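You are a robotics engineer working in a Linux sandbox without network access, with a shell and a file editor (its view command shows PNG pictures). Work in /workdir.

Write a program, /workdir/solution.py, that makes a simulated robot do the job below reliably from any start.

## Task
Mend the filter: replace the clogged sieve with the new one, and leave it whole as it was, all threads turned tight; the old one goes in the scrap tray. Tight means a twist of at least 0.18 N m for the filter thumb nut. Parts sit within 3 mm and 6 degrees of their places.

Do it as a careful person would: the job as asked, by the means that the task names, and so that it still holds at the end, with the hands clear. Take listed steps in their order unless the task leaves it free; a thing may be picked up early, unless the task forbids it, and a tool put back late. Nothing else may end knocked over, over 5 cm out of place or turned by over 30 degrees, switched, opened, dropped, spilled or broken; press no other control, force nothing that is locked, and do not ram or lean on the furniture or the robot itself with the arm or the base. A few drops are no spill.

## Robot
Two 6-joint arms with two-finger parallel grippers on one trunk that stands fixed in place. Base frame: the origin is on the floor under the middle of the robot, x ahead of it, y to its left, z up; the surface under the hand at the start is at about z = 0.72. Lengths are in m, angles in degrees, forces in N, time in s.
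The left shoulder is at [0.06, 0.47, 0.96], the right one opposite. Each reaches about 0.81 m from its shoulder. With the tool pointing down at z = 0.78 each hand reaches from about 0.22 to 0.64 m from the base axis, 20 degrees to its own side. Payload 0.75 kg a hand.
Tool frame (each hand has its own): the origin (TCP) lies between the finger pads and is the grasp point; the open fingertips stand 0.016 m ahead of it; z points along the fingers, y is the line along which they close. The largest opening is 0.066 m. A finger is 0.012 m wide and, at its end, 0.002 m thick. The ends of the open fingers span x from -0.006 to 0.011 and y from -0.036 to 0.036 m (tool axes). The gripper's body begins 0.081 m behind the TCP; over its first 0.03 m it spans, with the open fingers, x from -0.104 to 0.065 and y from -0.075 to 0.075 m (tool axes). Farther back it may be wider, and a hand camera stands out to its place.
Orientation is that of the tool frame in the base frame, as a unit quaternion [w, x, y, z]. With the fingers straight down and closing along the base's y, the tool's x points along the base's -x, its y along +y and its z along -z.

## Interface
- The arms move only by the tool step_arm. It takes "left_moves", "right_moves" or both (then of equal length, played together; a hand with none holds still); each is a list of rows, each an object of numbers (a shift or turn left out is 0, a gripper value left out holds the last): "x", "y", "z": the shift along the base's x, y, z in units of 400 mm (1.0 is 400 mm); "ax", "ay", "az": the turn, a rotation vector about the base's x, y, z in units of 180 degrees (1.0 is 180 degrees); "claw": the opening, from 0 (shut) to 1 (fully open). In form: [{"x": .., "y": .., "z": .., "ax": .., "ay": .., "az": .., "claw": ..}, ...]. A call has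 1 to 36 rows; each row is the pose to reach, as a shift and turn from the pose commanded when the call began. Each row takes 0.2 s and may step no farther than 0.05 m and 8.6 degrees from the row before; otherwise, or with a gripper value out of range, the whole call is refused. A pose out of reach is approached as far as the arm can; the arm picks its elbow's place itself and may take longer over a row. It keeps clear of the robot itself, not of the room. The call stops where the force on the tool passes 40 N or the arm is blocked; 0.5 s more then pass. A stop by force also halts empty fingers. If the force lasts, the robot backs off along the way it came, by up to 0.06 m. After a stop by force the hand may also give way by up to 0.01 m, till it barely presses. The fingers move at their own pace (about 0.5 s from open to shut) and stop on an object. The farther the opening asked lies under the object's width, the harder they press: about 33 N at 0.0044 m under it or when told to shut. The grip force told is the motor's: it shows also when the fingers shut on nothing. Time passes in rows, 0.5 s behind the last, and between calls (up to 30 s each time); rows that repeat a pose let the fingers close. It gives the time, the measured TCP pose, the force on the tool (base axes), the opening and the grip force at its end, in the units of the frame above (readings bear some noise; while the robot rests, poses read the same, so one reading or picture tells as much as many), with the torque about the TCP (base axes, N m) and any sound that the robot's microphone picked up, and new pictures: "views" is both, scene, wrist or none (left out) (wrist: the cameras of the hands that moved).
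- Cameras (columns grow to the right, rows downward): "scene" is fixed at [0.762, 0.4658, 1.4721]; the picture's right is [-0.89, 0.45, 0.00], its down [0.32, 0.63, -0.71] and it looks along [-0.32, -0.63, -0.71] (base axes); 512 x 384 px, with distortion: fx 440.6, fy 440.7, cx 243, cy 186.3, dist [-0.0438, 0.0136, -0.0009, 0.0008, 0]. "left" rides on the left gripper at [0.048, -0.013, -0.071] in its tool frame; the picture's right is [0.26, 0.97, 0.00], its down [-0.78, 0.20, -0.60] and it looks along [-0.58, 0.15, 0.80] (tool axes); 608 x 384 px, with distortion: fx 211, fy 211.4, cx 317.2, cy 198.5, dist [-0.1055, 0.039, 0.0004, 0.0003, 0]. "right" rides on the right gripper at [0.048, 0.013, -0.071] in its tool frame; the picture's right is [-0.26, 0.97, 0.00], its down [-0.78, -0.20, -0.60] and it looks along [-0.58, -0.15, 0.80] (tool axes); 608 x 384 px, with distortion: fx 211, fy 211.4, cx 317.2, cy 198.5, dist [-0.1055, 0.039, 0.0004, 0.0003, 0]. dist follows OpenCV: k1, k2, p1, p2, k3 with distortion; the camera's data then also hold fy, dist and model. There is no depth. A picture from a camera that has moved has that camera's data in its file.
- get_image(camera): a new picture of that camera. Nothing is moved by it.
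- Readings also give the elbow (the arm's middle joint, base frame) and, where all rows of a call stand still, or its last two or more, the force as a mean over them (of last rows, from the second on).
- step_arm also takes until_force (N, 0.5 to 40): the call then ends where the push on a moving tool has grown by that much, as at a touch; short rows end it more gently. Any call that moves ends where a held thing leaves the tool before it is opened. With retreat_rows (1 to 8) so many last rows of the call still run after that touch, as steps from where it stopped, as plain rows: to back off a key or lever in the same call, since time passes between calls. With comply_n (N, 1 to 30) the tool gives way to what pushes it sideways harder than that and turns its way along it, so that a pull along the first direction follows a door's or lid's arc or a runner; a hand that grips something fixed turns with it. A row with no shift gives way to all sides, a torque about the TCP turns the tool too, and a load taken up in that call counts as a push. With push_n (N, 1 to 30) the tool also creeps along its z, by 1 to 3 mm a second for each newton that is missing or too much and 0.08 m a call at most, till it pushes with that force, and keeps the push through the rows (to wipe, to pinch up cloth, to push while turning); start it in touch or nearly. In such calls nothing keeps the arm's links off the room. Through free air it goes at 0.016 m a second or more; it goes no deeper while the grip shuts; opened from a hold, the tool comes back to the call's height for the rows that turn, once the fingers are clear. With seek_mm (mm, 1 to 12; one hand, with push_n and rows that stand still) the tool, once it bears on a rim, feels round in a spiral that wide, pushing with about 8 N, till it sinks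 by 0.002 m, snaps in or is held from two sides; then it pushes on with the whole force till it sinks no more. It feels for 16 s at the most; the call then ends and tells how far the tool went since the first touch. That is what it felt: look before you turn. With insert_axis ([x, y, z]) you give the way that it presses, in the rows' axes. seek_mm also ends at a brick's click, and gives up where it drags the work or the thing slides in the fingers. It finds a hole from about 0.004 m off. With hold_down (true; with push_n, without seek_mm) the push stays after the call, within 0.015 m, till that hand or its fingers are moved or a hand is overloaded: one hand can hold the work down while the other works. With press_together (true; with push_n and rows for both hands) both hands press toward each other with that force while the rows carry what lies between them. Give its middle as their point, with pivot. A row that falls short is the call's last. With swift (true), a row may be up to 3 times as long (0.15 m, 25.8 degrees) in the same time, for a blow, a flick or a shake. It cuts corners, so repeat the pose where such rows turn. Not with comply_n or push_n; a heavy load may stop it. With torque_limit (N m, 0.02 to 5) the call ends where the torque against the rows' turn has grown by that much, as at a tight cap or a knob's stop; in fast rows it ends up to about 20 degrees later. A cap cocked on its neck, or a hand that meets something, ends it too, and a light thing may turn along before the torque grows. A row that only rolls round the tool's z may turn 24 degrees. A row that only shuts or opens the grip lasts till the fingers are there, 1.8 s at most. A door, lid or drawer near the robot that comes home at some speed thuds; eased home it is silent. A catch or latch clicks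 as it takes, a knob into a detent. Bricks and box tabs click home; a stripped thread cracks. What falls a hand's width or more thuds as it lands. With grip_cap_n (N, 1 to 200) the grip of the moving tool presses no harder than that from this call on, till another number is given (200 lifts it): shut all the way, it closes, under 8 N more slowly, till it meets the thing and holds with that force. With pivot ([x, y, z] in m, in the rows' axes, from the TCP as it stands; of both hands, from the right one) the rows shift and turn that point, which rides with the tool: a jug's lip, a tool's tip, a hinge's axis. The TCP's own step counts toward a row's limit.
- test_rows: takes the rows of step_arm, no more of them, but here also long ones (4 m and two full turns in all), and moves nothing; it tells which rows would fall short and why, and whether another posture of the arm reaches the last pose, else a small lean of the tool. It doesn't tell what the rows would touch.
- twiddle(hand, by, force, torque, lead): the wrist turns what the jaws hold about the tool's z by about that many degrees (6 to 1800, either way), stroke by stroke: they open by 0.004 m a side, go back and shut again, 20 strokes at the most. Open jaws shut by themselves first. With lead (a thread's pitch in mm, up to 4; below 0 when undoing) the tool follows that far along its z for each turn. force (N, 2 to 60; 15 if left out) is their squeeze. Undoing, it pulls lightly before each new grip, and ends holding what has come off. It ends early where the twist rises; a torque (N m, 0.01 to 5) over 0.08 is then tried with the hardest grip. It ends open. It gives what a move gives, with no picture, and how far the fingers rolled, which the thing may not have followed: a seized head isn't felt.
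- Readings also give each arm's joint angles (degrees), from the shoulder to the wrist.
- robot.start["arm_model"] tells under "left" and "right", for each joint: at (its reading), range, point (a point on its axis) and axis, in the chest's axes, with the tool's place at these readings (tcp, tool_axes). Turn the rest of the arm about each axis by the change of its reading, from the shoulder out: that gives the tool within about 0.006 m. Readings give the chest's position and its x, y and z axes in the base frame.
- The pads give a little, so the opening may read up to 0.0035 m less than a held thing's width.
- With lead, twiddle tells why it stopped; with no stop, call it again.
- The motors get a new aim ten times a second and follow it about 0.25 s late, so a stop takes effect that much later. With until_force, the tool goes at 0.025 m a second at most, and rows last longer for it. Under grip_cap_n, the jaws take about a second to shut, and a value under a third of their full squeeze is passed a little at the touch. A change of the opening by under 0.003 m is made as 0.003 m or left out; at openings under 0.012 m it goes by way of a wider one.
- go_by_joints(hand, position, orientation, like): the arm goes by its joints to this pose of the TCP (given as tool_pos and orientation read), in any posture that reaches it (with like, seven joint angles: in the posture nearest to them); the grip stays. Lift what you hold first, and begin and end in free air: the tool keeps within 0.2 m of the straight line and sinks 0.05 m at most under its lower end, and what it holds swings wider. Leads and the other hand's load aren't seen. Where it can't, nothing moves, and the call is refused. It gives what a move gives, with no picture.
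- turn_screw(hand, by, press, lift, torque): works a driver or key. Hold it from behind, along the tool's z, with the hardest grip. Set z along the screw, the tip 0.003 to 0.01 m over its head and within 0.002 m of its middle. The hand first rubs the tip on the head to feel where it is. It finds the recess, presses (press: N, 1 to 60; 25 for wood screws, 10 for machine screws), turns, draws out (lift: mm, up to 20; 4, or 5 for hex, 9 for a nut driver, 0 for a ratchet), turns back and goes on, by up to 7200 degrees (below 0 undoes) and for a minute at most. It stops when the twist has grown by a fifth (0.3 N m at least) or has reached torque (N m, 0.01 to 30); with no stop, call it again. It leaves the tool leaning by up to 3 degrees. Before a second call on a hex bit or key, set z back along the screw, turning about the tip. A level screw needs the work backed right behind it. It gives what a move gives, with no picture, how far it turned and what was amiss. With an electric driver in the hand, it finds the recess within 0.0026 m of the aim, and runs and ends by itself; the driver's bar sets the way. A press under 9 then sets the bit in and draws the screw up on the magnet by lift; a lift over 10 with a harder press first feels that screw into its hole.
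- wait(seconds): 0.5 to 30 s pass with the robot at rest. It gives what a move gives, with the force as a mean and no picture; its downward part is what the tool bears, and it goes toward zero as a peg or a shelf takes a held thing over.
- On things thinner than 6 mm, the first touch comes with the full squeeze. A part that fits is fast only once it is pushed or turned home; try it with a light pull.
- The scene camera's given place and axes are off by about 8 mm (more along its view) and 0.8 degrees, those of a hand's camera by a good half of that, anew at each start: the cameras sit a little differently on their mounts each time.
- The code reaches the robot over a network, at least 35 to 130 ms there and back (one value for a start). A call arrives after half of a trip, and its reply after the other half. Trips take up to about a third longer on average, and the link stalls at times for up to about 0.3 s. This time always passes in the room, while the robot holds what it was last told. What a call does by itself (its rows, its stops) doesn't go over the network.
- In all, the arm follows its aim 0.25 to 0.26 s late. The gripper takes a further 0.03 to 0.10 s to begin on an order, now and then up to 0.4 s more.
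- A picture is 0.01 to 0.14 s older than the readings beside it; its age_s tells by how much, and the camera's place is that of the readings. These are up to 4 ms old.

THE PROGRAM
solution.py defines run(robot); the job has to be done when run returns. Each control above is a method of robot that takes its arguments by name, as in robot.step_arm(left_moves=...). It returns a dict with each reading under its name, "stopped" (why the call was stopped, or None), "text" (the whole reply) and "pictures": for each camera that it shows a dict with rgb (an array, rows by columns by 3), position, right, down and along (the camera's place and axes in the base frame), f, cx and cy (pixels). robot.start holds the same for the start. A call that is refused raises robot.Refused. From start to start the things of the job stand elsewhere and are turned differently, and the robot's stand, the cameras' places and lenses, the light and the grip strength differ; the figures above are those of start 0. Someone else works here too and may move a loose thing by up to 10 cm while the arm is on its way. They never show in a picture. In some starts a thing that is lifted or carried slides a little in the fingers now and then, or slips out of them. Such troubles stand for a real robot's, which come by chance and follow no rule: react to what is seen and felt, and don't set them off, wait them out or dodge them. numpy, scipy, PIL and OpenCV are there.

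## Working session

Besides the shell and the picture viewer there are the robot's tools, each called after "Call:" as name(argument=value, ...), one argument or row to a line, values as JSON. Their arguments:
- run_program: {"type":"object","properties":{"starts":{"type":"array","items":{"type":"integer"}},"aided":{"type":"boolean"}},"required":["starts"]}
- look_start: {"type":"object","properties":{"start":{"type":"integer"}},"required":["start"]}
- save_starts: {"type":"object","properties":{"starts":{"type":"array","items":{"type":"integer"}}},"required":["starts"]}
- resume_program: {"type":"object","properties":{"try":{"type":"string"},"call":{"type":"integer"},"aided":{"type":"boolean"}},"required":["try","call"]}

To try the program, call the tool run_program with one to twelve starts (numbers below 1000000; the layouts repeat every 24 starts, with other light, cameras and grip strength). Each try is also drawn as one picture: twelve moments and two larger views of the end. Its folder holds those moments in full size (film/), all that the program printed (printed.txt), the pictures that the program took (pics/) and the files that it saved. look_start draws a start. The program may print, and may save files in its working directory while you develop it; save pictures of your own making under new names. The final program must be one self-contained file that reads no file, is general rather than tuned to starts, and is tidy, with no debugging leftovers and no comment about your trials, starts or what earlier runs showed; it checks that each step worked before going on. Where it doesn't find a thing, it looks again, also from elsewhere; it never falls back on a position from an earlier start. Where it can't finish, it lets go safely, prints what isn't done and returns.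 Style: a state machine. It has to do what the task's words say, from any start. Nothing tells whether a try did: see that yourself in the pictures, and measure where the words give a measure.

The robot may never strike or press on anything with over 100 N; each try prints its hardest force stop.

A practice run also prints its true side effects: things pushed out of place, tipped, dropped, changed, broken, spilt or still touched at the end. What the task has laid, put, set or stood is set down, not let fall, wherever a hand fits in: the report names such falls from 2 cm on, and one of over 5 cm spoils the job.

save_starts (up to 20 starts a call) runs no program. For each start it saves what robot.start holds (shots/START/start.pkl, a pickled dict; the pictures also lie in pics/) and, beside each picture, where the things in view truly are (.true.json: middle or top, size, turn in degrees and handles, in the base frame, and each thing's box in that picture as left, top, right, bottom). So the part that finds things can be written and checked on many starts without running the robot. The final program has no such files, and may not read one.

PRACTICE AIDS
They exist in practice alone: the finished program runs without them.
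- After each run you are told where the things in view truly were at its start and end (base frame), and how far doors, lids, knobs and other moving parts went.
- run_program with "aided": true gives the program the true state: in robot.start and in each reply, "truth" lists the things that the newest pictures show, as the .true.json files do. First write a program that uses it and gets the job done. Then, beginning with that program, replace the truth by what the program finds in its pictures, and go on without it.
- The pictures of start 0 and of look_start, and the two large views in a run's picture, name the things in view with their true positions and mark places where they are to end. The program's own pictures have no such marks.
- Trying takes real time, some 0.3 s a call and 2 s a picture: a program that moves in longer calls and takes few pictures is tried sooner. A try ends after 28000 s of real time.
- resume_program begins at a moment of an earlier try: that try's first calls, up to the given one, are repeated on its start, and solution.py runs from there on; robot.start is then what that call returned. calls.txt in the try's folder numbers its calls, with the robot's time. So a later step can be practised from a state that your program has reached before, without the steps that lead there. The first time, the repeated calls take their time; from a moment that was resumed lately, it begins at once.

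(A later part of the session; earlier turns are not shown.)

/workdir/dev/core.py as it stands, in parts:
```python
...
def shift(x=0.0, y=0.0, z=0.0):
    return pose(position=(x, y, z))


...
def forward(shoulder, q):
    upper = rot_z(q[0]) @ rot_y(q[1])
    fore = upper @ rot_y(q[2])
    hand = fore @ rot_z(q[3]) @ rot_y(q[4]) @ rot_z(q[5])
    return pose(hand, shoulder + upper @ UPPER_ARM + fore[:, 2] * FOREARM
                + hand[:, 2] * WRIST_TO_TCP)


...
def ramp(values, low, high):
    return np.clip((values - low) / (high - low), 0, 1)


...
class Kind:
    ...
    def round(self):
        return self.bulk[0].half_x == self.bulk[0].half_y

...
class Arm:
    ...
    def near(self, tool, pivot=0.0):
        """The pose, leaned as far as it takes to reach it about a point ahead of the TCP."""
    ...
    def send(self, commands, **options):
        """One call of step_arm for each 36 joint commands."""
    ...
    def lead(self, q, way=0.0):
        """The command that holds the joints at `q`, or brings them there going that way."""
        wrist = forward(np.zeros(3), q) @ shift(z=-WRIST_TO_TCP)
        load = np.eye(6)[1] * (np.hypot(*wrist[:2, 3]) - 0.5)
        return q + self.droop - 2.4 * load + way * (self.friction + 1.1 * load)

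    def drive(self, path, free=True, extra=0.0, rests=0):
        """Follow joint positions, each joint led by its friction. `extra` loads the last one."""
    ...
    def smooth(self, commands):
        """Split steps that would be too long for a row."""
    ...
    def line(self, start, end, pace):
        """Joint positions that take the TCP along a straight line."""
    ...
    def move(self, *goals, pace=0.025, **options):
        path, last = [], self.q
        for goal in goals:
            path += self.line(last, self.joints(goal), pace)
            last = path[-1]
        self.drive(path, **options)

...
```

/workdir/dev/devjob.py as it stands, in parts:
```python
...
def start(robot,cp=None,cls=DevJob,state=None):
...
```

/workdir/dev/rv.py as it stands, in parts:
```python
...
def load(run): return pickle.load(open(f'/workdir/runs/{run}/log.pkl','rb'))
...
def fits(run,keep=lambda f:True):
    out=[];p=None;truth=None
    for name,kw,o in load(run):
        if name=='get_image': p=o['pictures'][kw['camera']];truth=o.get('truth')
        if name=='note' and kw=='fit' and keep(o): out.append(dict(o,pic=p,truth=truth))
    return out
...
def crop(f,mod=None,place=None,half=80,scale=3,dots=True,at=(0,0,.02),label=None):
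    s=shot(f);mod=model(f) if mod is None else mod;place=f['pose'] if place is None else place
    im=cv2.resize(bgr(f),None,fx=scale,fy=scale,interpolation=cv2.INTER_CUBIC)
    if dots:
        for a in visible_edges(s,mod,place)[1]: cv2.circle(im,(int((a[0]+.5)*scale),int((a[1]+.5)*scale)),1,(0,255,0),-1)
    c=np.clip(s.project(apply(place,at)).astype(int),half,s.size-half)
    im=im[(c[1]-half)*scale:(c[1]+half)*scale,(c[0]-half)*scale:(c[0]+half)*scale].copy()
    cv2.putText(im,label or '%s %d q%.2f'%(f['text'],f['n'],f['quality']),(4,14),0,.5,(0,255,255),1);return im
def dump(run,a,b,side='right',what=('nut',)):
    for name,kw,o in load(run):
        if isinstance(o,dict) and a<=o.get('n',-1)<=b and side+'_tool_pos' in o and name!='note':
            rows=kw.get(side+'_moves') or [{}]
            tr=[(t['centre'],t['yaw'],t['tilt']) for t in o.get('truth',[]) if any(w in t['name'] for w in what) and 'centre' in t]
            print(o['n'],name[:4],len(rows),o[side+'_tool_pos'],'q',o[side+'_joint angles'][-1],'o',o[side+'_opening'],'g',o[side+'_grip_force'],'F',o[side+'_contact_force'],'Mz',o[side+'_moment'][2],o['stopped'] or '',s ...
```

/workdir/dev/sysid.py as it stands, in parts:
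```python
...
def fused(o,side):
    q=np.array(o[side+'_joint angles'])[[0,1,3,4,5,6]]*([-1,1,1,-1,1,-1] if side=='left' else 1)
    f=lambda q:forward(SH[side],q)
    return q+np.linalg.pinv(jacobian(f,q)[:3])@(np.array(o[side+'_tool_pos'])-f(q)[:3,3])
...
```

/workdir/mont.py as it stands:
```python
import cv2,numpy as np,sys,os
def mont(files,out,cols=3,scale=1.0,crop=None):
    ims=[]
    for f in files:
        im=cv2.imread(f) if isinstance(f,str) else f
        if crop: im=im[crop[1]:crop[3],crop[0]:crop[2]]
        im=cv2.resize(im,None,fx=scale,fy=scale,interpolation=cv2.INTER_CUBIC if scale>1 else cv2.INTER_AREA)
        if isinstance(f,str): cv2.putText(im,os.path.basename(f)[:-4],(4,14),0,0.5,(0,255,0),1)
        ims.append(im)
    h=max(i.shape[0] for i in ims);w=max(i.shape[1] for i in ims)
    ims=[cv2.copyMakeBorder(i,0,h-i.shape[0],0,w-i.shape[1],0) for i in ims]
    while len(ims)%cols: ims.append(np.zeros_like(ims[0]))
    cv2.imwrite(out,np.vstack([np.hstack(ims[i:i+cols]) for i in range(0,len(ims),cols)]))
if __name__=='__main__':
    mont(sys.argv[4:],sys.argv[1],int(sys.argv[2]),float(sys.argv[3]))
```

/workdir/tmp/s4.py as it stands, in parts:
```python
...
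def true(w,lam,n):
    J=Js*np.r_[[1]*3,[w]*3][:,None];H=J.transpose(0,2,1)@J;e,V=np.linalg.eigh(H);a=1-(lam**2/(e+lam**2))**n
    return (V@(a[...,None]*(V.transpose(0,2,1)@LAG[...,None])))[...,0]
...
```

```bash
cd /workdir && cat build.sh dev/devjob.py dev/harness.py dev/rv.py dev/sysid.py dev/plot.py; cat solution.py; ls runs; ls runs/024_start7 | head -30
```

```text
#!/bin/bash
cd /workdir; cat src/*.py > dev/core.py
import core,pickle,io,time,copy
from core import *
from harness import *
KINDS={n:k for n,k in vars(core).items() if isinstance(k,Kind)}
class P(pickle.Pickler):
    def persistent_id(s,o):
        if isinstance(o,Logged): return 'robot'
        if isinstance(o,Kind): return [n for n,k in KINDS.items() if k is o][0]
        if isinstance(o,dict) and 'pictures' in o: return ('reply',{k:v for k,v in o.items() if k not in('pictures','truth','arm_model')})
class DevJob(Job):
    stop_at=None
    def checkpoint(s,state):
        r=s.robot;name=state.__name__
        print('== %d t%.0f %s %s [%.0fs]'%(r.n,r.lastreply.get('time_s',0),name,(s.part.name+' %+.2f'%s.part.x) if s.part else '',time.process_time()),flush=True)
        if name!='choose':
            os.makedirs('cp',exist_ok=True)
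            with open('cp/%04d_%s.pkl'%(r.n,name),'wb') as f: P(f).dump(({k:(v.__name__ if callable(v) and k!='robot' else v) for k,v in s.__dict__.items()},name))
    def say(s,text,fit=None,ref=None):
        a=s.arm;o=a.reply;t=''
        if fit is not None:
            d=untwist(inverse(ref)@fit.pose);t='q%.2f n%d [%.1f %.1f %.1f | %.1f %.1f %.1f]'%(fit.quality,fit.count,*(d[:3]*1e3),*d[3:])
        tr=''
        if s.part is not None and s.scene.housing is not None:
            c=s.robot.tr(s.part.name)
            if c: tr=str(min(c,key=lambda e:np.hypot(*(np.array(e[0][:2])-a.tool[:2,3])))).replace(' ','')
        print('  ',s.robot.n,a.side[0],text,t,'o%.1f'%(a.opening*1e3),'F',str(o[a.side+'_contact_force']).replace(' ',''),'Mz',o[a.side+'_moment'][2],tr)
        if fit is not None and fit.count: s.robot.note('fit',dict(text=text,n=s.robot.n,pose=fit.pose,ref=ref,part=s.part.name if s.part else None,camera=a.camera_at(a.q),tool=a.tool,opening=a.opening,quality=fit.quality,model=s.scene.housing_model() if text in('track','sight') else None))
def load_cp(path,robot):
    class U(pickle.Unpickler):
        def persistent_load(s,p): return robot if p=='robot' else p[1] if isinstance(p,tuple) else KINDS[p]
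    return U(open(path,'rb')).load()
def start(robot,cp=None,cls=DevJob,state=None):
    robot=Logged(robot,int(os.path.basename(cp)[:4]) if cp else 0)
    import sys
    real=sys.stdout;sys.stdout=open('log.txt','w')
    try:
        if cp:
            d,name=load_cp('/workdir/runs/'+cp,robot);job=cls.__new__(cls)
            if not isinstance(d,dict): d=d.__dict__
            job.__dict__.update(d)
            if 'onward' in d: job.onward=getattr(job,d['onward'] if isinstance(d['onward'],str) else d['onward'].__name__)
        else: job,name=cls(robot),'find_filter'
        job.run(getattr(job,state or name))
    finally:
        robot.save();sys.stdout.close();sys.stdout=real
        L=open('log.txt').read().splitlines()
        for l in [l for l in L if not l.startswith(('==','  '))][-8:]+[l for l in L if l.startswith('==')][-1:]: print(l[:160])
import pickle,time,io,os,numpy as np
np.set_printoptions(precision=4,suppress=True,linewidth=170)
class Logged:
    def __init__(s,robot,n=0):
        s._r=robot;s.Refused=robot.Refused;s.start=robot.start;s.log=[('start',{},robot.start)];s.n=n;s.lastreply=robot.start;s.things={}
    def __getattr__(s,n):
        def f(**kw):
            s.n+=1
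            try: o=getattr(s._r,n)(**kw)
            except s.Refused as e:
                s.log.append((n,kw,('refused',str(e))));print('REFUSED',s.n,n,e);raise
            k=dict(o);k['n']=s.n
            if 'pictures' in k: k['pictures']={c:{a:(b if a!='rgb' else ('jpg',__import__('cv2').imencode('.png',np.asarray(b,np.uint8))[1])) for a,b in p.items()} for c,p in k['pictures'].items()}
            s.log.append((n,kw,k));s.lastreply=o
            if o.get('stopped'): print('STOPPED',s.n,o['stopped'])
            return o
        return f
    def note(s,k,v): s.log.append(('note',k,v))
    def save(s): pickle.dump(s.log,open('log.pkl','wb'))
    def tr(s,n):
        return [(t['centre'],t['yaw'],t['tilt']) for t in s.lastreply.get('truth',[]) if n in t['name'] and 'centre' in t]
import sys,pickle;sys.path.insert(0,'/workdir/dev');sys.path.insert(0,'/workdir')
from core import *
import core
from mont import mont
np.set_printoptions(precision=2,suppress=True,linewidth=170)
def load(run): return pickle.load(open(f'/workdir/runs/{run}/log.pkl','rb'))
def pic(p):
    p=dict(p)
    if isinstance(p['rgb'],tuple): p['rgb']=cv2.imdecode(p['rgb'][1],cv2.IMREAD_COLOR)
    return p
def fits(run,keep=lambda f:True):
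    out=[];p=None;truth=None
    for name,kw,o in load(run):
        if name=='get_image': p=o['pictures'][kw['camera']];truth=o.get('truth')
        if name=='note' and kw=='fit' and keep(o): out.append(dict(o,pic=p,truth=truth))
    return out
def shot(f,masked=True):
    s=Shot(pic(f['pic']));s.camera=f['camera']
    if masked:
        for side in(-1,1): s.hide(apply(f['tool'],np.concatenate([finger_corners(side,f['opening'],b) for b in(0,.03,.06)])),4)
    return s
KN={'scrap tray':'TRAY','clogged sieve':'OLD_SIEVE','new sieve':'NEW_SIEVE','baffle ring':'RING','filter dome':'DOME','clamp bar':'BAR','thumb nut':'NUT'}
def kind(f): return getattr(core,KN[f['part']])
def model(f): return f['model'] if f['model'] is not None else kind(f).model+kind(f).holes
def bgr(f): return np.ascontiguousarray(pic(f['pic'])['rgb'][...,::-1])
def crop(f,mod=None,place=None,half=80,scale=3,dots=True,at=(0,0,.02),label=None):
    s=shot(f);mod=model(f) if mod is None else mod;place=f['pose'] if place is None else place
    im=cv2.resize(bgr(f),None,fx=scale,fy=scale,interpolation=cv2.INTER_CUBIC)
    if dots:
        for a in visible_edges(s,mod,place)[1]: cv2.circle(im,(int((a[0]+.5)*scale),int((a[1]+.5)*scale)),1,(0,255,0),-1)
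    c=np.clip(s.project(apply(place,at)).astype(int),half,s.size-half)
    im=im[(c[1]-half)*scale:(c[1]+half)*scale,(c[0]-half)*scale:(c[0]+half)*scale].copy()
    cv2.putText(im,label or '%s %d q%.2f'%(f['text'],f['n'],f['quality']),(4,14),0,.5,(0,255,255),1);return im
def dump(run,a,b,side='right',what=('nut',)):
    for name,kw,o in load(run):
        if isinstance(o,dict) and a<=o.get('n',-1)<=b and side+'_tool_pos' in o and name!='note':
            rows=kw.get(side+'_moves') or [{}]
            tr=[(t['centre'],t['yaw'],t['tilt']) for t in o.get('truth',[]) if any(w in t['name'] for w in what) and 'centre' in t]
            print(o['n'],name[:4],len(rows),o[side+'_tool_pos'],'q',o[side+'_joint angles'][-1],'o',o[side+'_opening'],'g',o[side+'_grip_force'],'F',o[side+'_contact_force'],'Mz',o[side+'_moment'][2],o['stopped'] or '',str(tr).replace(' ',''))
import sys,glob;sys.path.insert(0,'/workdir/dev')
from rv import *
SH={'left':np.array([.06,.47,.96]),'right':np.array([.06,-.47,.96])}
def P(o,side):
    w,x,y,z=o[side+'_orientation'];return pose(Rotation.from_quat([x,y,z,w]).as_matrix(),o[side+'_tool_pos'])
def calls(run):
    out=[];cmd={'left':None,'right':None};prev=None
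    for name,kw,o in load(run):
        if name=='note' or not isinstance(o,dict) or 'left_tool_pos' not in o: continue
        side=None;path=None
        if name=='go_by_joints':
            side=kw['hand'];w,x,y,z=kw['orientation'];cmd[side]=pose(Rotation.from_quat([x,y,z,w]).as_matrix(),kw['position'])
        elif name=='step_arm':
            side='left' if 'left_moves' in kw else 'right';c=cmd[side]
            if c is not None:
                path=[c]+[pose(from_vector(np.array([r['ax'],r['ay'],r['az']])*180)@c[:3,:3],c[:3,3]+.4*np.array([r['x'],r['y'],r['z']])) for r in kw[side+'_moves']]
                cmd[side]=path[-1]
        if o.get('stopped') or 'out of reach' in o['text'] if name!='start' else False: cmd={'left':None,'right':None};path=None
        if path is not None: out.append(dict(run=run,n=o['n'],side=side,path=np.array([backward(SH[side],p) for p in path]),o=o,prev=prev,kw=kw))
        prev=o
    return out
if __name__=='__main__':
    C=sum((calls(r) for r in ['021_start13']+['024_start%d'%s for s in(0,1,3,5,7,9,14,16)]),[])
    for c in C:
        for k in('o','prev'): c[k]={a:b for a,b in c[k].items() if a not in('pictures','truth','text','arm_model')}
    pickle.dump(C,open('/workdir/tmp/calls.pkl','wb'));print(len(C))
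    for side in('left','right'):
        Q=np.array([backward(SH[side],P(c['o'],side)) for c in C if c['side']==side]);J=np.array([c['o'][side+'_joint angles'] for c in C if c['side']==side])[:,[0,1,3,4,5,6]]
        for j in range(6):
            k=np.polyfit(J[:,j],Q[:,j],1);print(side,j,k.round(4),'rms',np.std(Q[:,j]-np.polyval(k,J[:,j])).round(3))
def fused(o,side):
    q=np.array(o[side+'_joint angles'])[[0,1,3,4,5,6]]*([-1,1,1,-1,1,-1] if side=='left' else 1)
    f=lambda q:forward(SH[side],q)
    return q+np.linalg.pinv(jacobian(f,q)[:3])@(np.array(o[side+'_tool_pos'])-f(q)[:3,3])
def table():
    C=pickle.load(open('/workdir/tmp/calls.pkl','rb'))
    for c in C:
        c['q']=fused(c['o'],c['side']);c['q0']=fused(c['prev'],c['side']);c['lag']=c['path'][-1]-c['q'];c['lag'][5]=wrap(c['lag'][5])
        c['stretch']=np.linalg.norm(apply(forward(np.zeros(3),c['q']),(0,0,-WRIST_TO_TCP)))
        c['free']=c['o'][c['side']+'_grip_force']<2
    return C
import cv2,numpy as np
COL=[(0,0,0),(0,0,220),(0,150,0),(220,0,0),(0,160,220),(200,0,200)]
def plot(series,title='',w=600,h=400,lines=True):
    im=np.full((h,w,3),255,np.uint8);A=np.concatenate([np.c_[x,y] for x,y in series]);lo,hi=A.min(0),A.max(0);hi=np.maximum(hi,lo+1e-9)
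    f=lambda x,y:(int(45+(x-lo[0])/(hi[0]-lo[0])*(w-55)),int(h-25-(y-lo[1])/(hi[1]-lo[1])*(h-50)))
    for t in np.linspace(0,1,6):
        x,y=lo+t*(hi-lo);cv2.line(im,f(x,lo[1]),f(x,hi[1]),(225,)*3);cv2.line(im,f(lo[0],y),f(hi[0],y),(225,)*3)
        cv2.putText(im,'%.2f'%x,(f(x,lo[1])[0]-22,h-8),0,.4,0);cv2.putText(im,'%.2f'%y,(0,f(lo[0],y)[1]+4),0,.4,0)
    for k,(x,y) in enumerate(series):
        p=np.array([f(a,b) for a,b in zip(x,y)])
        if lines: cv2.polylines(im,[p],False,COL[k%6],1,cv2.LINE_AA)
        for a in p: cv2.circle(im,tuple(map(int,a)),2,COL[k%6],-1)
    cv2.putText(im,title,(50,16),0,.5,0);return im
import sys;sys.path.insert(0,'/workdir/dev')
from devjob import *
from sysid import fused
class J(DevJob):
    def test(s):
        a=s.arm;Q=lambda:fused(a.reply,a.side)
        a.move(a.near(shift(z=.12)@a.tool));out={}
        q=np.array([-20,25,85,0,68,0],float);a.drive(a.line(a.q,q,.025))
        c0=a.lead(q);a.send(a.smooth([c0]*3))
        for j in (5,4,2,0):
            out[j]=[]
            for k in list(range(30))+list(range(30,-1,-1)):
                c=c0.copy();c[j]+=k*.1;a.send([c]);out[j].append(np.r_[c,Q()])
        pickle.dump(out,open('ramp.pkl','wb'))
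def run(robot): start(robot,cls=J,cp='024_start7/cp/0426_fit.pkl',state='test')
003_start0
004_start13
005_start13
006_start13
007_start13
007_start16
007_start20
008_start13
009_start13
010_start13
011_start13
012_start13
013_start13
014_start11
014_start16
015_start16
016_start13
017_start13
018_start13
019_start13
020_start13
021_start13
022_start13
024_start0
024_start1
024_start14
024_start16
024_start3
024_start5
024_start7
024_start9
025_start7
026_start7
027_start7
028_start7
029_start7
030_start7
calls.txt
cp
film
film.png
log.pkl
log.txt
pics
printed.txt
solution.py
```

```bash
cd /workdir && python3 -c "
import json
d=json.load(open('shots/13/pics/000_scene.true.json')) if False else None
import glob
f=glob.glob('shots/13/**/*scene*.true.json',recursive=True)[0]
for t in json.load(open(f)): print(t)
" | cut -c1-400; python3 - <<'E'
import sys;sys.path.insert(0,'/workdir/dev')
from rv import *
for run in ['021_start13','022_start13','024_start7']:
    for f in fits(run,lambda f:f['text']=='hold'): print(run,f['n'],f['part'],round(f['quality'],2))
E
```

```text
time_s
things
021_start13 157 thumb nut 0.86
021_start13 271 thumb nut 0.92
021_start13 291 clamp bar 0.94
021_start13 312 filter dome 0.36
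021_start13 312 filter dome 0.46
021_start13 337 baffle ring 0.84
021_start13 358 clogged sieve 0.13
021_start13 358 clogged sieve 0.16
022_start13 358 clogged sieve 0.05
022_start13 358 clogged sieve 0.14
022_start13 381 new sieve 0.48
022_start13 381 new sieve 0.63
024_start7 173 thumb nut 0.85
024_start7 302 thumb nut 0.85
024_start7 326 clamp bar 0.89
024_start7 355 filter dome 0.75
024_start7 388 baffle ring 0.85
024_start7 409 clogged sieve 0.0
024_start7 409 clogged sieve 0.13
024_start7 431 new sieve 0.86
```

```bash
cd /workdir && python3 -c "
import json,glob
f=glob.glob('shots/13/**/*scene*.true.json',recursive=True)[0]
for t in json.load(open(f))['things']: print(t)
" | cut -c1-330; python3 - <<'E'
import sys;sys.path.insert(0,'/workdir/dev')
from rv import *
ims=[]
for run,n in [('022_start13',381),('024_start7',431),('024_start7',409),('021_start13',312),('024_start7',355),('024_start7',388)]:
    f=fits(run,lambda f:f['text']=='hold' and f['n']==n)[0]
    ims.append(crop(f,half=75,scale=4,dots=False))
cv2.imwrite('/workdir/tmp/a.png',np.vstack([np.hstack(ims[:3]),np.hstack(ims[3:])]))
E
```

```text
{'name': 'filter housing', 'centre': [0.385, -0.124, 0.78], 'size': [0.17, 0.112, 0.105], 'yaw': -130.0, 'tilt': 0, 'foot_top_z': [0.728, 0.833], 'box': [234, 179, 318, 293]}
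{'name': 'new sieve', 'centre': [0.542, 0.103, 0.755], 'size': [0.04, 0.04, 0.054], 'yaw': -132.0, 'tilt': 0, 'foot_top_z': [0.728, 0.782], 'box': [217, 139, 237, 167]}
{'name': 'baffle ring', 'centre': [0.377, -0.117, 0.775], 'size': [0.047, 0.047, 0.016], 'yaw': -130.0, 'tilt': 0, 'foot_top_z': [0.767, 0.783], 'box': [258, 219, 274, 241]}
{'name': 'filter dome', 'centre': [0.377, -0.117, 0.782], 'size': [0.057, 0.057, 0.076], 'yaw': -130.0, 'tilt': 0, 'foot_top_z': [0.744, 0.82], 'box': [255, 205, 291, 257]}
{'name': 'clamp bar', 'centre': [0.377, -0.117, 0.81], 'size': [0.15, 0.032, 0.012], 'yaw': -130.0, 'tilt': 0, 'foot_top_z': [0.804, 0.816], 'box': [252, 185, 297, 249]}
{'name': 'filter thumb nut', 'centre': [0.415, -0.071, 0.823], 'size': [0.028, 0.028, 0.015], 'yaw': -130.0, 'tilt': 0, 'foot_top_z': [0.816, 0.831], 'box': [254, 176, 271, 191]}
{'name': 'filter thumb nut', 'centre': [0.339, -0.164, 0.823], 'size': [0.028, 0.028, 0.015], 'yaw': -130.0, 'tilt': 0, 'foot_top_z': [0.816, 0.831], 'box': [276, 222, 295, 240]}
{'name': 'scrap tray', 'top': [0.251, -0.247, 0.732], 'size': [0.12, 0.1], 'yaw': -132.0}
{'name': 'filter service board', 'centre': [0.381, -0.074, 0.724], 'size': [0.58, 0.32, 0.008], 'yaw': -132.0, 'tilt': 0, 'foot_top_z': [0.72, 0.728], 'box': [149, 142, 418, 380]}
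{'name': 'scrap tray', 'centre': [0.251, -0.247, 0.74], 'size': [0.13, 0.11, 0.025], 'yaw': -132.0, 'tilt': 0, 'foot_top_z': [0.728, 0.753], 'box': [252, 289, 354, 372]}
{'name': 'filter leaflet', 'centre': [0.616, -0.279, 0.853], 'size': [0.42, 0.193, 0.265], 'yaw': -131.0, 'tilt': 0, 'foot_top_z': [0.72, 0.985], 'box': [328, 31, 514, 314]}
```

View /workdir/tmp/a.png

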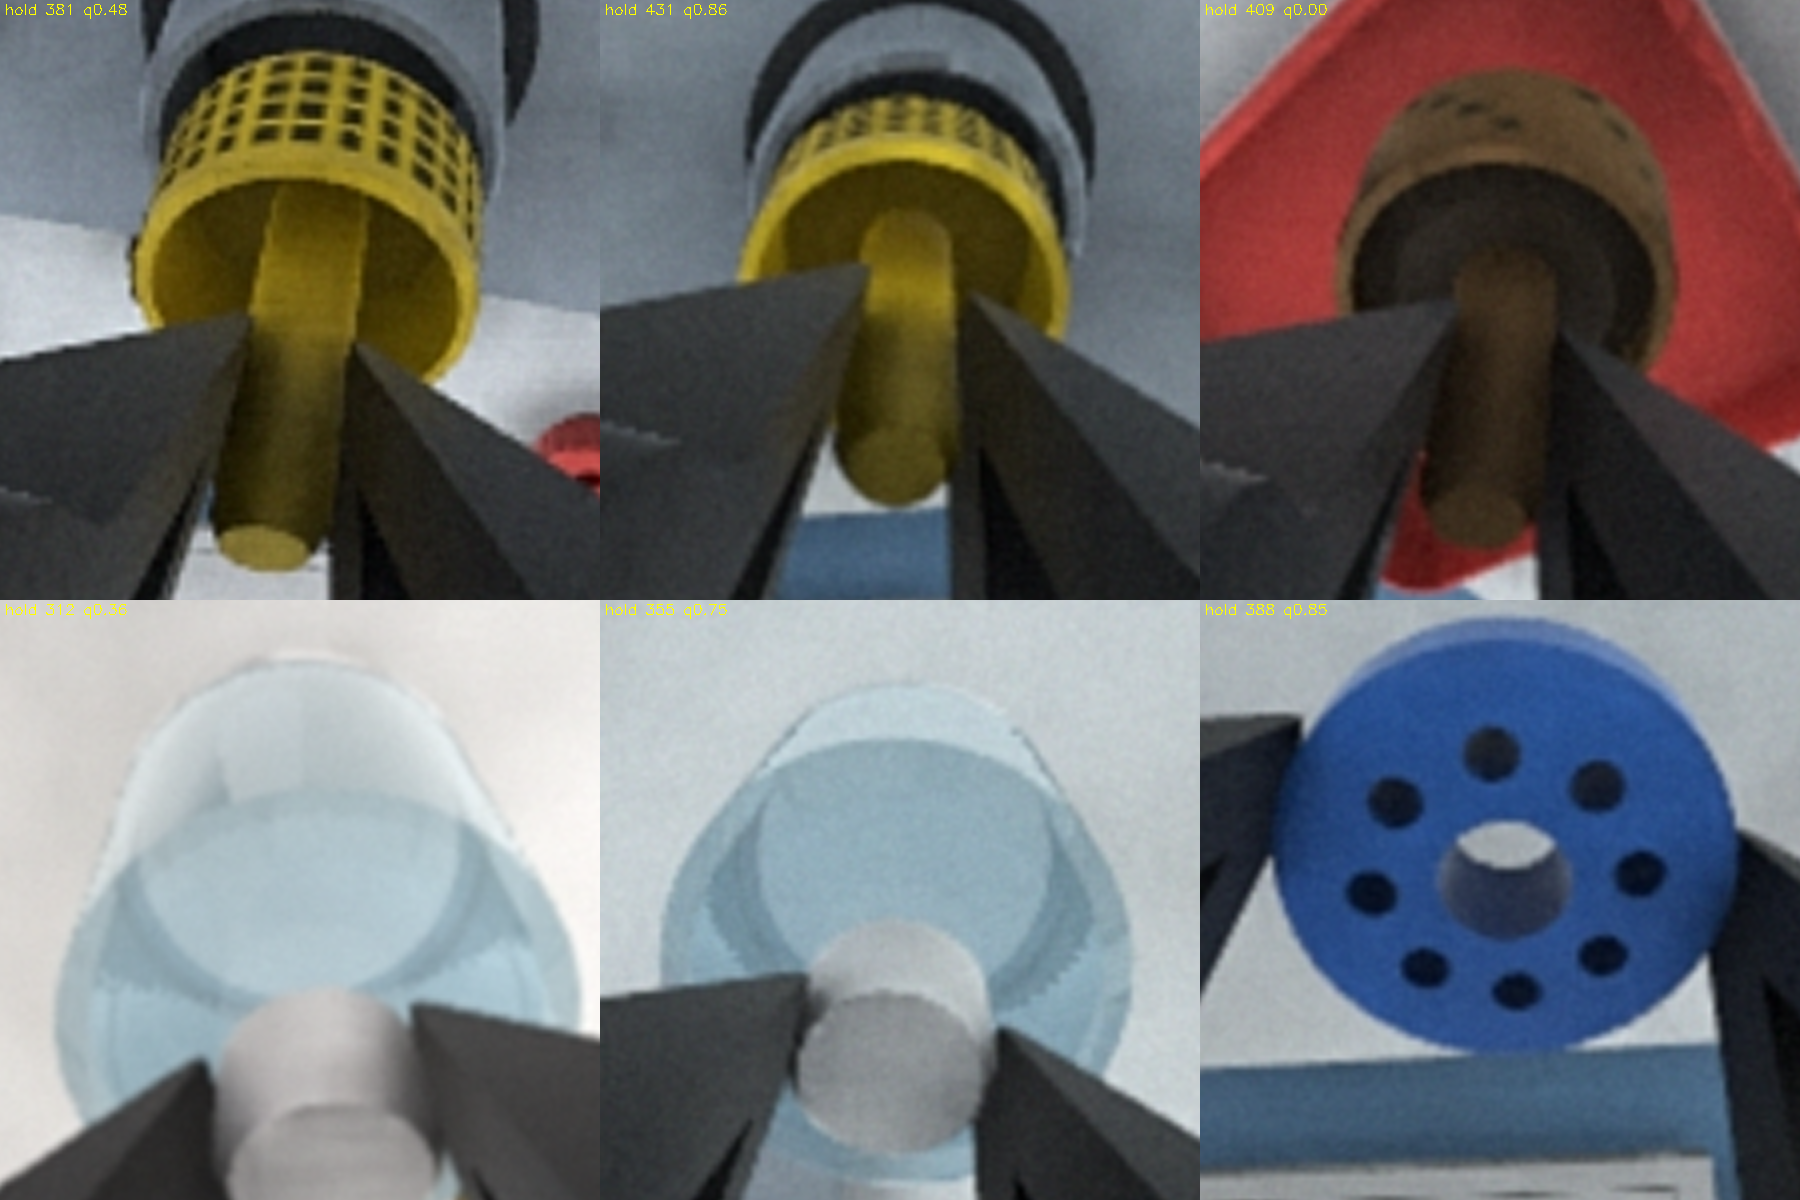

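```bash
cd /workdir && python3 - <<'E'
import pickle,numpy as np
np.set_printoptions(precision=2,suppress=True,linewidth=200)
d=pickle.load(open('runs/030_start7/ramp.pkl','rb'))
for j in (4,2):
    A=np.array(d[j]);print('joint',j)
    for r in A[:40]: print('%.1f'%(r[j]-A[0,j]),r[6:]-A[0,6:])
E
cat > solution.py <<'E'
import sys;sys.path.insert(0,'/workdir/dev')
from devjob import *
from sysid import fused
class J(DevJob):
    def test(s):
        a=s.arm;Q=lambda:fused(a.reply,a.side)
        a.move(a.near(shift(z=.12)@a.tool));out={}
        q=np.array([-20,25,85,0,68,0],float);a.drive(a.line(a.q,q,.025))
        c0=a.lead(q);a.send(a.smooth([c0]*3))
        def go(c):
            goal=forward(a.shoulder,c);x,y,z,w=Rotation.from_matrix(goal[:3,:3]).as_quat().tolist()
            like=np.insert(c*([-1,1,1,-1,1,-1] if a.side=='left' else 1),2,0)
            a.reply=s.robot.go_by_joints(hand=a.side,position=goal[:3,3].tolist(),orientation=[w,x,y,z],like=like.tolist())
        for j in (5,4,2,0):
            out[j]=[]
            for k in list(range(20))+list(range(20,-1,-1)):
                c=c0.copy();c[j]+=k*.1;go(c);out[j].append(np.r_[c,Q(),a.reply['time_s']])
        pickle.dump(out,open('ramp.pkl','wb'))
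def run(robot): start(robot,cls=J,cp='024_start7/cp/0426_fit.pkl',state='test')
E
```

```text
joint 4
0.0 [0. 0. 0. 0. 0. 0.]
0.1 [ 0.  -0.   0.   0.  -0.1 -0.1]
0.2 [ 0.    0.01  0.    0.   -0.1  -0.1 ]
0.3 [-0.01  0.    0.03 -0.01  0.22 -0.2 ]
0.4 [-0.01 -0.01  0.04 -0.    0.24 -0.3 ]
0.5 [-0.    0.03 -0.01 -0.    0.28 -0.3 ]
0.6 [-0.01 -0.01  0.04 -0.    0.24 -0.3 ]
0.7 [-0.01 -0.01  0.04 -0.    0.24 -0.3 ]
0.8 [-0.01  0.01  0.03 -0.    0.52 -0.6 ]
0.9 [-0.01  0.01  0.03 -0.    0.52 -0.6 ]
1.0 [ 0.03  0.01  0.03 -0.09  0.52 -0.6 ]
1.1 [ 0.03  0.01  0.03 -0.09  0.52 -0.6 ]
1.2 [ 0.06 -0.01  0.04 -0.07  0.73 -0.6 ]
1.3 [ 0.06 -0.01  0.04 -0.07  0.73 -0.6 ]
1.4 [ 0.06  0.    0.04 -0.07  0.73 -0.6 ]
1.5 [ 0.05  0.02  0.01 -0.08  1.   -0.6 ]
1.6 [ 0.05  0.01  0.02 -0.08  1.01 -0.6 ]
1.7 [ 0.05  0.04  0.01 -0.08  1.29 -0.6 ]
1.8 [ 0.05  0.03  0.   -0.08  1.29 -0.6 ]
1.9 [ 0.05  0.05  0.   -0.08  1.28 -0.6 ]
2.0 [ 0.03  0.04 -0.01 -0.09  1.58 -0.6 ]
2.1 [ 0.03  0.03 -0.01 -0.09  1.58 -0.6 ]
2.2 [ 0.03  0.04 -0.03 -0.09  1.56 -0.6 ]
2.3 [ 0.03  0.02  0.02 -0.09  1.7  -0.6 ]
2.4 [ 0.03  0.02  0.02 -0.09  1.7  -0.6 ]
2.5 [ 0.07  0.03  0.03 -0.07  1.91 -0.6 ]
2.6 [ 0.06  0.02  0.04 -0.08  1.92 -0.6 ]
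2.7 [ 0.06 -0.01  0.06 -0.08  2.25 -0.6 ]
2.8 [ 0.06 -0.    0.06 -0.08  2.35 -0.6 ]
2.9 [ 0.06  0.01  0.02 -0.08  2.41 -0.6 ]
3.0 [ 0.06  0.01  0.02 -0.08  2.81 -0.6 ]
2.9 [ 0.06  0.01  0.   -0.07  2.8  -0.6 ]
2.8 [ 0.05  0.02 -0.01  0.02  2.58 -0.6 ]
2.7 [ 0.05  0.01 -0.01  0.02  2.59 -0.6 ]
2.6 [ 0.04  0.03 -0.04  0.02  2.66 -0.6 ]
2.5 [ 0.04  0.06 -0.08  0.02  2.49 -0.6 ]
2.4 [ 0.04  0.04 -0.05  0.02  2.42 -0.6 ]
2.3 [ 0.02  0.04 -0.05  0.11  2.22 -0.6 ]
2.2 [ 0.03  0.04 -0.06  0.11  2.21 -0.6 ]
2.1 [ 0.02  0.04 -0.05  0.11  2.32 -0.6 ]
joint 2
0.0 [0. 0. 0. 0. 0. 0.]
0.1 [0. 0. 0. 0. 0. 0.]
0.2 [-0.    0.04 -0.02 -0.   -0.23  0.  ]
0.3 [ 0.02  0.05  0.17  0.01 -0.4   0.  ]
0.4 [-0.01  0.04  0.45 -0.   -0.61  0.1 ]
0.5 [-0.01  0.01  0.51 -0.   -0.63  0.1 ]
0.6 [-0.01  0.01  0.56 -0.   -0.63  0.1 ]
0.7 [ 0.02  0.03  0.63  0.01 -0.66  0.1 ]
0.8 [ 0.03  0.02  0.73  0.01 -0.56  0.1 ]
0.9 [ 0.03  0.03  0.77  0.01 -0.54  0.1 ]
1.0 [ 0.02  0.03  0.92  0.01 -0.58  0.1 ]
1.1 [ 0.02  0.04  1.06  0.01 -0.65  0.1 ]
1.2 [ 0.03  0.03  1.12  0.01 -0.67  0.1 ]
1.3 [ 0.03  0.01  1.29  0.01 -0.71  0.1 ]
1.4 [ 0.03 -0.01  1.54  0.01 -0.84  0.1 ]
1.5 [ 0.01  0.04  1.66  0.   -0.85  0.1 ]
1.6 [ 0.02  0.06  1.66  0.01 -0.75  0.1 ]
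1.7 [ 0.02 -0.01  1.75  0.01 -0.74  0.1 ]
1.8 [ 0.02 -0.01  1.87  0.01 -0.72  0.1 ]
1.9 [ 0.02 -0.01  1.97  0.01 -0.72  0.1 ]
2.0 [ 0.02  0.    2.03  0.01 -0.75  0.1 ]
2.1 [ 0.02  0.02  2.47  0.01 -0.93  0.1 ]
2.2 [ 0.03  0.01  2.45  0.01 -0.64  0.1 ]
2.3 [ 0.03  0.01  2.53  0.01 -0.76  0.1 ]
2.4 [ 0.03  0.02  2.54  0.01 -0.75  0.1 ]
2.5 [ 0.04 -0.    2.57  0.02 -0.72  0.1 ]
2.6 [ 0.04 -0.    2.67  0.02 -0.72  0.1 ]
2.7 [ 0.03 -0.01  2.78  0.01 -0.61  0.1 ]
2.8 [ 0.02  0.01  2.77  0.01 -0.63  0.1 ]
2.9 [ 0.01  0.02  2.95  0.   -0.74  0.1 ]
3.0 [ 0.01  0.02  3.04  0.   -0.75  0.1 ]
2.9 [ 0.03 -0.03  3.07  0.01 -0.71  0.1 ]
2.8 [ 0.04 -0.02  3.07  0.01 -0.71  0.1 ]
2.7 [ 0.07 -0.04  3.11 -0.07 -0.45  0.1 ]
2.6 [ 0.06 -0.02  3.08  0.02 -0.61  0.1 ]
2.5 [ 0.06 -0.02  3.08  0.02 -0.61  0.1 ]
2.4 [ 0.05 -0.06  3.08  0.02 -0.39  0.1 ]
2.3 [ 0.05 -0.06  2.83  0.02 -0.22  0.1 ]
2.2 [ 0.04 -0.08  2.84  0.02 -0.61  0.1 ]
2.1 [ 0.05 -0.06  2.79  0.02 -0.49  0.1 ]
```

Call:
resume_program(
  try="024_start7",
  call=426,
)

```text
start 7: the program ran to its end; ended at 672 s after 167 calls; force stops 0; side effects: sf sieve is still touched; picture: runs/031_start7/film.png
truly, at the start (base frame, m): filter housing middle [0.551, 0.116, 0.78], turned -103.0 degrees; new sieve middle [0.467, 0.393, 0.755], turned -90.0 degrees; baffle ring middle [0.54, 0.119, 0.775], turned -103.0 degrees; filter dome middle [0.54, 0.119, 0.782], turned -103.0 degrees; clamp bar middle [0.54, 0.119, 0.81], turned -103.0 degrees; filter thumb nut middle [0.554, 0.177, 0.823], turned -103.0 degrees; filter thumb nut middle [0.527, 0.06, 0.823], turned -103.0 degrees; scrap tray top [0.488, -0.062, 0.732], turned -90.0 degrees; scrap tray middle [0.488, -0.062, 0.74], turned -90.0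 degrees; filter service board middle [0.468, 0.153, 0.724], turned -90.0 degrees; filter leaflet middle [0.76, 0.115, 0.853], turned -90.0 degrees
truly, at the end (base frame, m): filter housing middle [0.55, 0.116, 0.78], turned -104.0 degrees; new sieve middle [0.504, 0.317, 0.884], turned -99.0 degrees; baffle ring middle [0.55, 0.287, 0.736], turned -66.0 degrees; filter dome middle [0.436, 0.318, 0.766], turned -109.0 degrees; clamp bar middle [0.394, 0.128, 0.734], turned -75.0 degrees; filter thumb nut middle [0.569, 0.361, 0.735], turned 48.0 degrees; filter thumb nut middle [0.375, -0.005, 0.735], turned -43.0 degrees; clogged sieve middle [0.465, -0.027, 0.759], turned -135.0 degrees; scrap tray top [0.489, -0.063, 0.732], turned -90.0 degrees; filter service board middle [0.468, 0.152, 0.724], turned -90.0 degrees; filter leaflet middle [0.76, 0.115, 0.853], turned -90.0 degrees; scrap tray middle [0.489, -0.063, 0.74], turned -90.0 degrees
== 426 t545 test new sieve +0.00 [0s]
```

```bash
cd /workdir && python3 - <<'E'
import pickle,numpy as np
np.set_printoptions(precision=2,suppress=True,linewidth=200)
d=pickle.load(open('runs/031_start7/ramp.pkl','rb'))
for j in (4,2):
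    A=np.array(d[j]);print('joint',j)
    for r in A[:30]: print('%.1f'%(r[j]-A[0,j]),r[6:12]-A[0,6:12],'%.1f'%(r[12]-A[0,12]))
E
```

```text
joint 4
0.0 [0. 0. 0. 0. 0. 0.] 0.0
0.1 [ 0.    0.01 -0.04 -0.    0.06  0.  ] 0.8
0.2 [ 0.   -0.01 -0.   -0.    0.    0.  ] 1.5
0.3 [ 0.02 -0.03  0.03  0.01  0.39 -0.1 ] 2.2
0.4 [ 0.02  0.   -0.04  0.01  0.47 -0.2 ] 3.0
0.5 [ 0.02 -0.01 -0.02  0.01  0.45 -0.2 ] 3.7
0.6 [ 0.02 -0.02 -0.01  0.01  0.46 -0.2 ] 4.5
0.7 [ 0.02 -0.03  0.03  0.01  0.39 -0.2 ] 5.2
0.8 [ 0.02  0.   -0.    0.01  0.75 -0.4 ] 6.0
0.9 [ 0.02  0.   -0.    0.01  0.75 -0.4 ] 6.7
1.0 [ 0.02 -0.01  0.01  0.01  0.77 -0.5 ] 7.5
1.1 [ 0.02 -0.02  0.04  0.01  1.09 -0.5 ] 8.2
1.2 [ 0.02 -0.02  0.02  0.01  1.18 -0.5 ] 9.0
1.3 [ 0.02 -0.02  0.02  0.01  1.18 -0.5 ] 9.7
1.4 [ 0.02 -0.02  0.02  0.01  1.18 -0.5 ] 10.5
1.5 [ 0.03 -0.02  0.01  0.01  1.48 -0.5 ] 11.2
1.6 [ 0.03 -0.02 -0.    0.01  1.56 -0.4 ] 12.0
1.7 [ 0.03 -0.02 -0.    0.01  1.56 -0.4 ] 12.7
1.8 [ 0.03 -0.03 -0.    0.01  1.57 -0.4 ] 13.5
1.9 [ 0.03 -0.07  0.04  0.01  1.91 -0.4 ] 14.2
2.0 [ 0.03 -0.07  0.05  0.01  1.93 -0.4 ] 15.0
1.9 [ 0.03 -0.07  0.05  0.01  1.93 -0.4 ] 15.7
1.8 [ 0.04 -0.08  0.05  0.01  1.93 -0.4 ] 16.5
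1.7 [ 0.05 -0.04  0.02  0.02  1.69 -0.5 ] 17.2
1.6 [ 0.05 -0.04  0.02  0.02  1.69 -0.5 ] 18.0
1.5 [ 0.05 -0.04  0.02  0.02  1.69 -0.5 ] 18.7
1.4 [ 0.03 -0.02 -0.01  0.11  1.46 -0.5 ] 19.5
1.3 [ 0.03 -0.02 -0.01  0.11  1.46 -0.5 ] 20.2
1.2 [ 0.04 -0.02 -0.02  0.11  1.45 -0.5 ] 21.0
1.1 [ 0.03 -0.08  0.01  0.11  1.2  -0.5 ] 21.7
joint 2
0.0 [0. 0. 0. 0. 0. 0.] 0.0
0.1 [ 0.    0.03 -0.04  0.    0.03  0.  ] 0.8
0.2 [ 0.    0.03 -0.04  0.    0.03  0.  ] 1.5
0.3 [ 0.05  0.03 -0.06  0.02 -0.29  0.  ] 2.3
0.4 [ 0.05  0.02 -0.02  0.02 -0.32  0.  ] 3.0
0.5 [ 0.    0.01  0.36  0.   -0.63  0.  ] 3.8
0.6 [ 0.04 -0.01  0.42  0.01 -0.48  0.  ] 4.5
0.7 [ 0.03  0.01  0.42  0.01 -0.49  0.  ] 5.3
0.8 [ 0.01  0.01  0.63  0.   -0.49  0.  ] 6.0
0.9 [ 0.01  0.01  0.62  0.01 -0.29  0.  ] 6.8
1.0 [ 0.01  0.02  0.63  0.01 -0.39  0.  ] 7.5
1.1 [ 0.01  0.03  0.94  0.   -0.58  0.  ] 8.2
1.2 [ 0.01  0.05  0.93  0.   -0.4   0.  ] 9.0
1.3 [ 0.01  0.05  0.94  0.   -0.49  0.  ] 9.7
1.4 [ 0.03  0.05  1.2   0.01 -0.62  0.  ] 10.5
1.5 [ 0.03  0.03  1.24  0.01 -0.58  0.  ] 11.2
1.6 [ 0.01 -0.01  1.4   0.   -0.6   0.  ] 12.0
1.7 [ 0.01 -0.01  1.5   0.   -0.6   0.  ] 12.7
1.8 [ 0.01  0.02  1.54  0.   -0.48  0.  ] 13.5
1.9 [ 0.01 -0.    1.64  0.   -0.57  0.  ] 14.2
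2.0 [ 0.    0.04  1.84  0.   -0.59  0.  ] 14.9
1.9 [ 0.01  0.    1.89  0.   -0.51  0.  ] 15.7
1.8 [ 0.02 -0.01  1.92  0.01 -0.28  0.  ] 16.4
1.7 [ 0.02  0.01  1.87  0.01 -0.23  0.  ] 17.2
1.6 [ 0.03  0.01  1.87  0.01 -0.23  0.  ] 17.9
1.5 [ 0.03 -0.    1.82  0.01 -0.18  0.  ] 18.7
1.4 [ 0.01 -0.02  1.72  0.   -0.08  0.  ] 19.4
1.3 [-0.02 -0.06  1.71 -0.01 -0.47  0.  ] 20.2
1.2 [-0.02 -0.05  1.68 -0.01 -0.39  0.  ] 20.9
1.1 [ 0.   -0.01  1.57  0.   -0.31  0.  ] 21.7
```

```bash
cd /workdir && cat > solution.py <<'E'
import sys;sys.path.insert(0,'/workdir/dev')
from devjob import *
from sysid import fused
class J(DevJob):
    def test(s):
        a=s.arm;Q=lambda:fused(a.reply,a.side)
        a.move(a.near(shift(z=.12)@a.tool));out={}
        q=np.array([-20,25,85,0,68,0],float);a.drive(a.line(a.q,q,.025))
        c0=a.lead(q);a.send(a.smooth([c0]*3));e=np.eye(6)[5]
        for amp in (3,1):
          for j in (4,2):
            out[amp,j]=[]
            for k in list(range(20))+list(range(20,-1,-1)):
                c=c0.copy();c[j]+=k*.1;a.send([c+amp*e,c-amp*e,c+amp*e,c-amp*e,c]);out[amp,j].append(np.r_[c,Q(),a.reply['time_s']])
        pickle.dump(out,open('ramp.pkl','wb'))
def run(robot): start(robot,cls=J,cp='024_start7/cp/0426_fit.pkl',state='test')
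E
```

```text
(no output)
```

Call:
resume_program(
  try="024_start7",
  call=426,
)

```text
start 7: the program ran to its end; ended at 805 s after 167 calls; force stops 0; side effects: sf sieve is still touched; picture: runs/032_start7/film.png
truly, at the start (base frame, m): filter housing middle [0.551, 0.116, 0.78], turned -103.0 degrees; new sieve middle [0.467, 0.393, 0.755], turned -90.0 degrees; baffle ring middle [0.54, 0.119, 0.775], turned -103.0 degrees; filter dome middle [0.54, 0.119, 0.782], turned -103.0 degrees; clamp bar middle [0.54, 0.119, 0.81], turned -103.0 degrees; filter thumb nut middle [0.554, 0.177, 0.823], turned -103.0 degrees; filter thumb nut middle [0.527, 0.06, 0.823], turned -103.0 degrees; scrap tray top [0.488, -0.062, 0.732], turned -90.0 degrees; scrap tray middle [0.488, -0.062, 0.74], turned -90.0 degrees; filter service board middle [0.468, 0.153, 0.724], turned -90.0 degrees; filter leaflet middle [0.76, 0.115, 0.853], turned -90.0 degrees
truly, at the end (base frame, m): filter housing middle [0.55, 0.116, 0.78], turned -104.0 degrees; new sieve middle [0.503, 0.315, 0.883], turned -98.0 degrees; baffle ring middle [0.55, 0.287, 0.736], turned -66.0 degrees; filter dome middle [0.436, 0.318, 0.766], turned -109.0 degrees; clamp bar middle [0.394, 0.128, 0.734], turned -75.0 degrees; filter thumb nut middle [0.569, 0.361, 0.735], turned 48.0 degrees; filter thumb nut middle [0.375, -0.005, 0.735], turned -43.0 degrees; clogged sieve middle [0.465, -0.027, 0.759], turned -135.0 degrees; scrap tray top [0.489, -0.063, 0.732], turned -90.0 degrees; filter service board middle [0.468, 0.152, 0.724], turned -90.0 degrees; filter leaflet middle [0.76, 0.115, 0.853], turned -90.0 degrees; scrap tray middle [0.489, -0.063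, 0.74], turned -90.0 degrees
== 426 t545 test new sieve +0.00 [1s]
```

```bash
cd /workdir && python3 - <<'E'
import pickle,numpy as np,glob
np.set_printoptions(precision=2,suppress=True,linewidth=250)
d=pickle.load(open(sorted(glob.glob('runs/*/ramp.pkl'))[-1],'rb'))
for (amp,j),A in d.items():
    A=np.array(A);print('amp',amp,'joint',j)
    for k in (1,2,4): print(k,' '.join('%.2f'%v for v in (A[:,6+k]-A[:,k])[:34]))
E
```

```text
amp 3 joint 4
1 1.24 1.22 1.22 1.21 1.21 1.22 1.21 1.20 1.20 1.21 1.26 1.25 1.21 1.23 1.23 1.20 1.23 1.24 1.26 1.20 1.21 1.24 1.24 1.24 1.22 1.23 1.26 1.23 1.21 1.22 1.23 1.21 1.22 1.21
2 0.55 0.56 0.37 0.33 0.33 0.28 0.28 0.26 0.24 0.23 0.18 0.18 0.21 0.17 0.18 0.17 0.10 0.12 0.10 0.10 0.09 0.10 0.10 0.10 0.16 0.14 0.09 0.12 0.19 0.16 0.17 0.17 0.17 0.16
4 -0.14 -0.23 0.38 0.26 0.16 0.29 -0.11 0.08 -0.14 0.26 -0.03 -0.03 0.11 0.18 0.18 -0.01 0.00 0.11 -0.01 0.31 0.20 -0.20 -0.01 -0.21 -0.22 0.06 0.28 -0.36 0.20 -0.02 0.18 0.09 0.28 0.27
amp 3 joint 2
1 1.22 1.23 1.24 1.24 1.23 1.22 1.24 1.25 1.24 1.27 1.25 1.26 1.25 1.21 1.23 1.24 1.24 1.22 1.20 1.21 1.19 1.23 1.21 1.20 1.21 1.19 1.15 1.16 1.19 1.20 1.15 1.17 1.15 1.15
2 0.15 0.05 -0.02 0.06 0.26 0.15 0.03 -0.07 -0.05 0.08 0.20 0.12 0.04 0.06 0.12 0.17 0.21 0.26 0.21 0.10 0.06 0.18 0.30 0.40 0.47 0.57 0.54 0.58 0.54 0.56 0.64 0.69 0.36 0.44
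4 -0.03 0.16 -0.02 0.17 -0.03 -0.13 0.05 0.14 0.06 -0.03 -0.20 0.13 0.24 -0.02 0.32 0.08 0.10 -0.43 -0.18 0.01 0.08 0.08 0.11 0.11 -0.21 -0.45 0.25 -0.13 0.03 0.04 -0.35 -0.12 0.16 -0.16
amp 1 joint 4
1 1.15 1.13 1.11 1.13 1.16 1.14 1.17 1.15 1.16 1.15 1.15 1.15 1.16 1.17 1.17 1.16 1.17 1.21 1.21 1.18 1.21 1.21 1.23 1.22 1.21 1.21 1.22 1.23 1.20 1.24 1.22 1.24 1.24 1.22
2 0.45 0.43 0.35 0.35 0.27 0.33 0.28 0.30 0.20 0.18 0.18 0.18 0.20 0.15 0.17 0.17 0.16 0.16 0.12 0.12 0.09 0.09 0.08 0.05 0.03 0.01 0.02 0.02 0.05 -0.01 -0.00 0.00 0.04 0.11
4 0.25 -0.05 0.17 0.06 -0.13 0.42 -0.33 0.29 0.09 0.27 0.07 0.07 0.08 0.14 -0.04 -0.03 -0.10 0.03 0.02 0.04 0.30 0.00 0.19 0.47 0.06 -0.06 0.15 0.23 0.28 0.18 0.40 -0.00 -0.25 0.11
amp 1 joint 2
1 1.24 1.24 1.24 1.23 1.25 1.27 1.27 1.25 1.23 1.23 1.21 1.23 1.22 1.25 1.25 1.22 1.24 1.26 1.28 1.28 1.24 1.23 1.22 1.22 1.19 1.19 1.20 1.17 1.17 1.19 1.18 1.14 1.17 1.17
2 0.15 0.11 0.05 0.06 -0.00 -0.05 -0.12 -0.17 -0.04 -0.05 -0.05 -0.06 -0.06 -0.11 0.30 0.28 0.17 0.05 -0.08 -0.15 -0.04 0.12 0.26 0.35 0.45 0.55 0.61 0.73 0.73 0.76 0.53 0.61 0.50 0.56
4 0.06 -0.29 -0.14 -0.13 -0.01 0.04 0.07 0.04 0.07 0.06 0.07 0.06 0.06 0.09 -0.41 0.29 0.18 0.05 0.12 0.14 0.06 -0.09 -0.23 -0.03 -0.12 -0.32 -0.38 -0.30 0.00 -0.45 0.13 0.10 0.28 -0.45
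```

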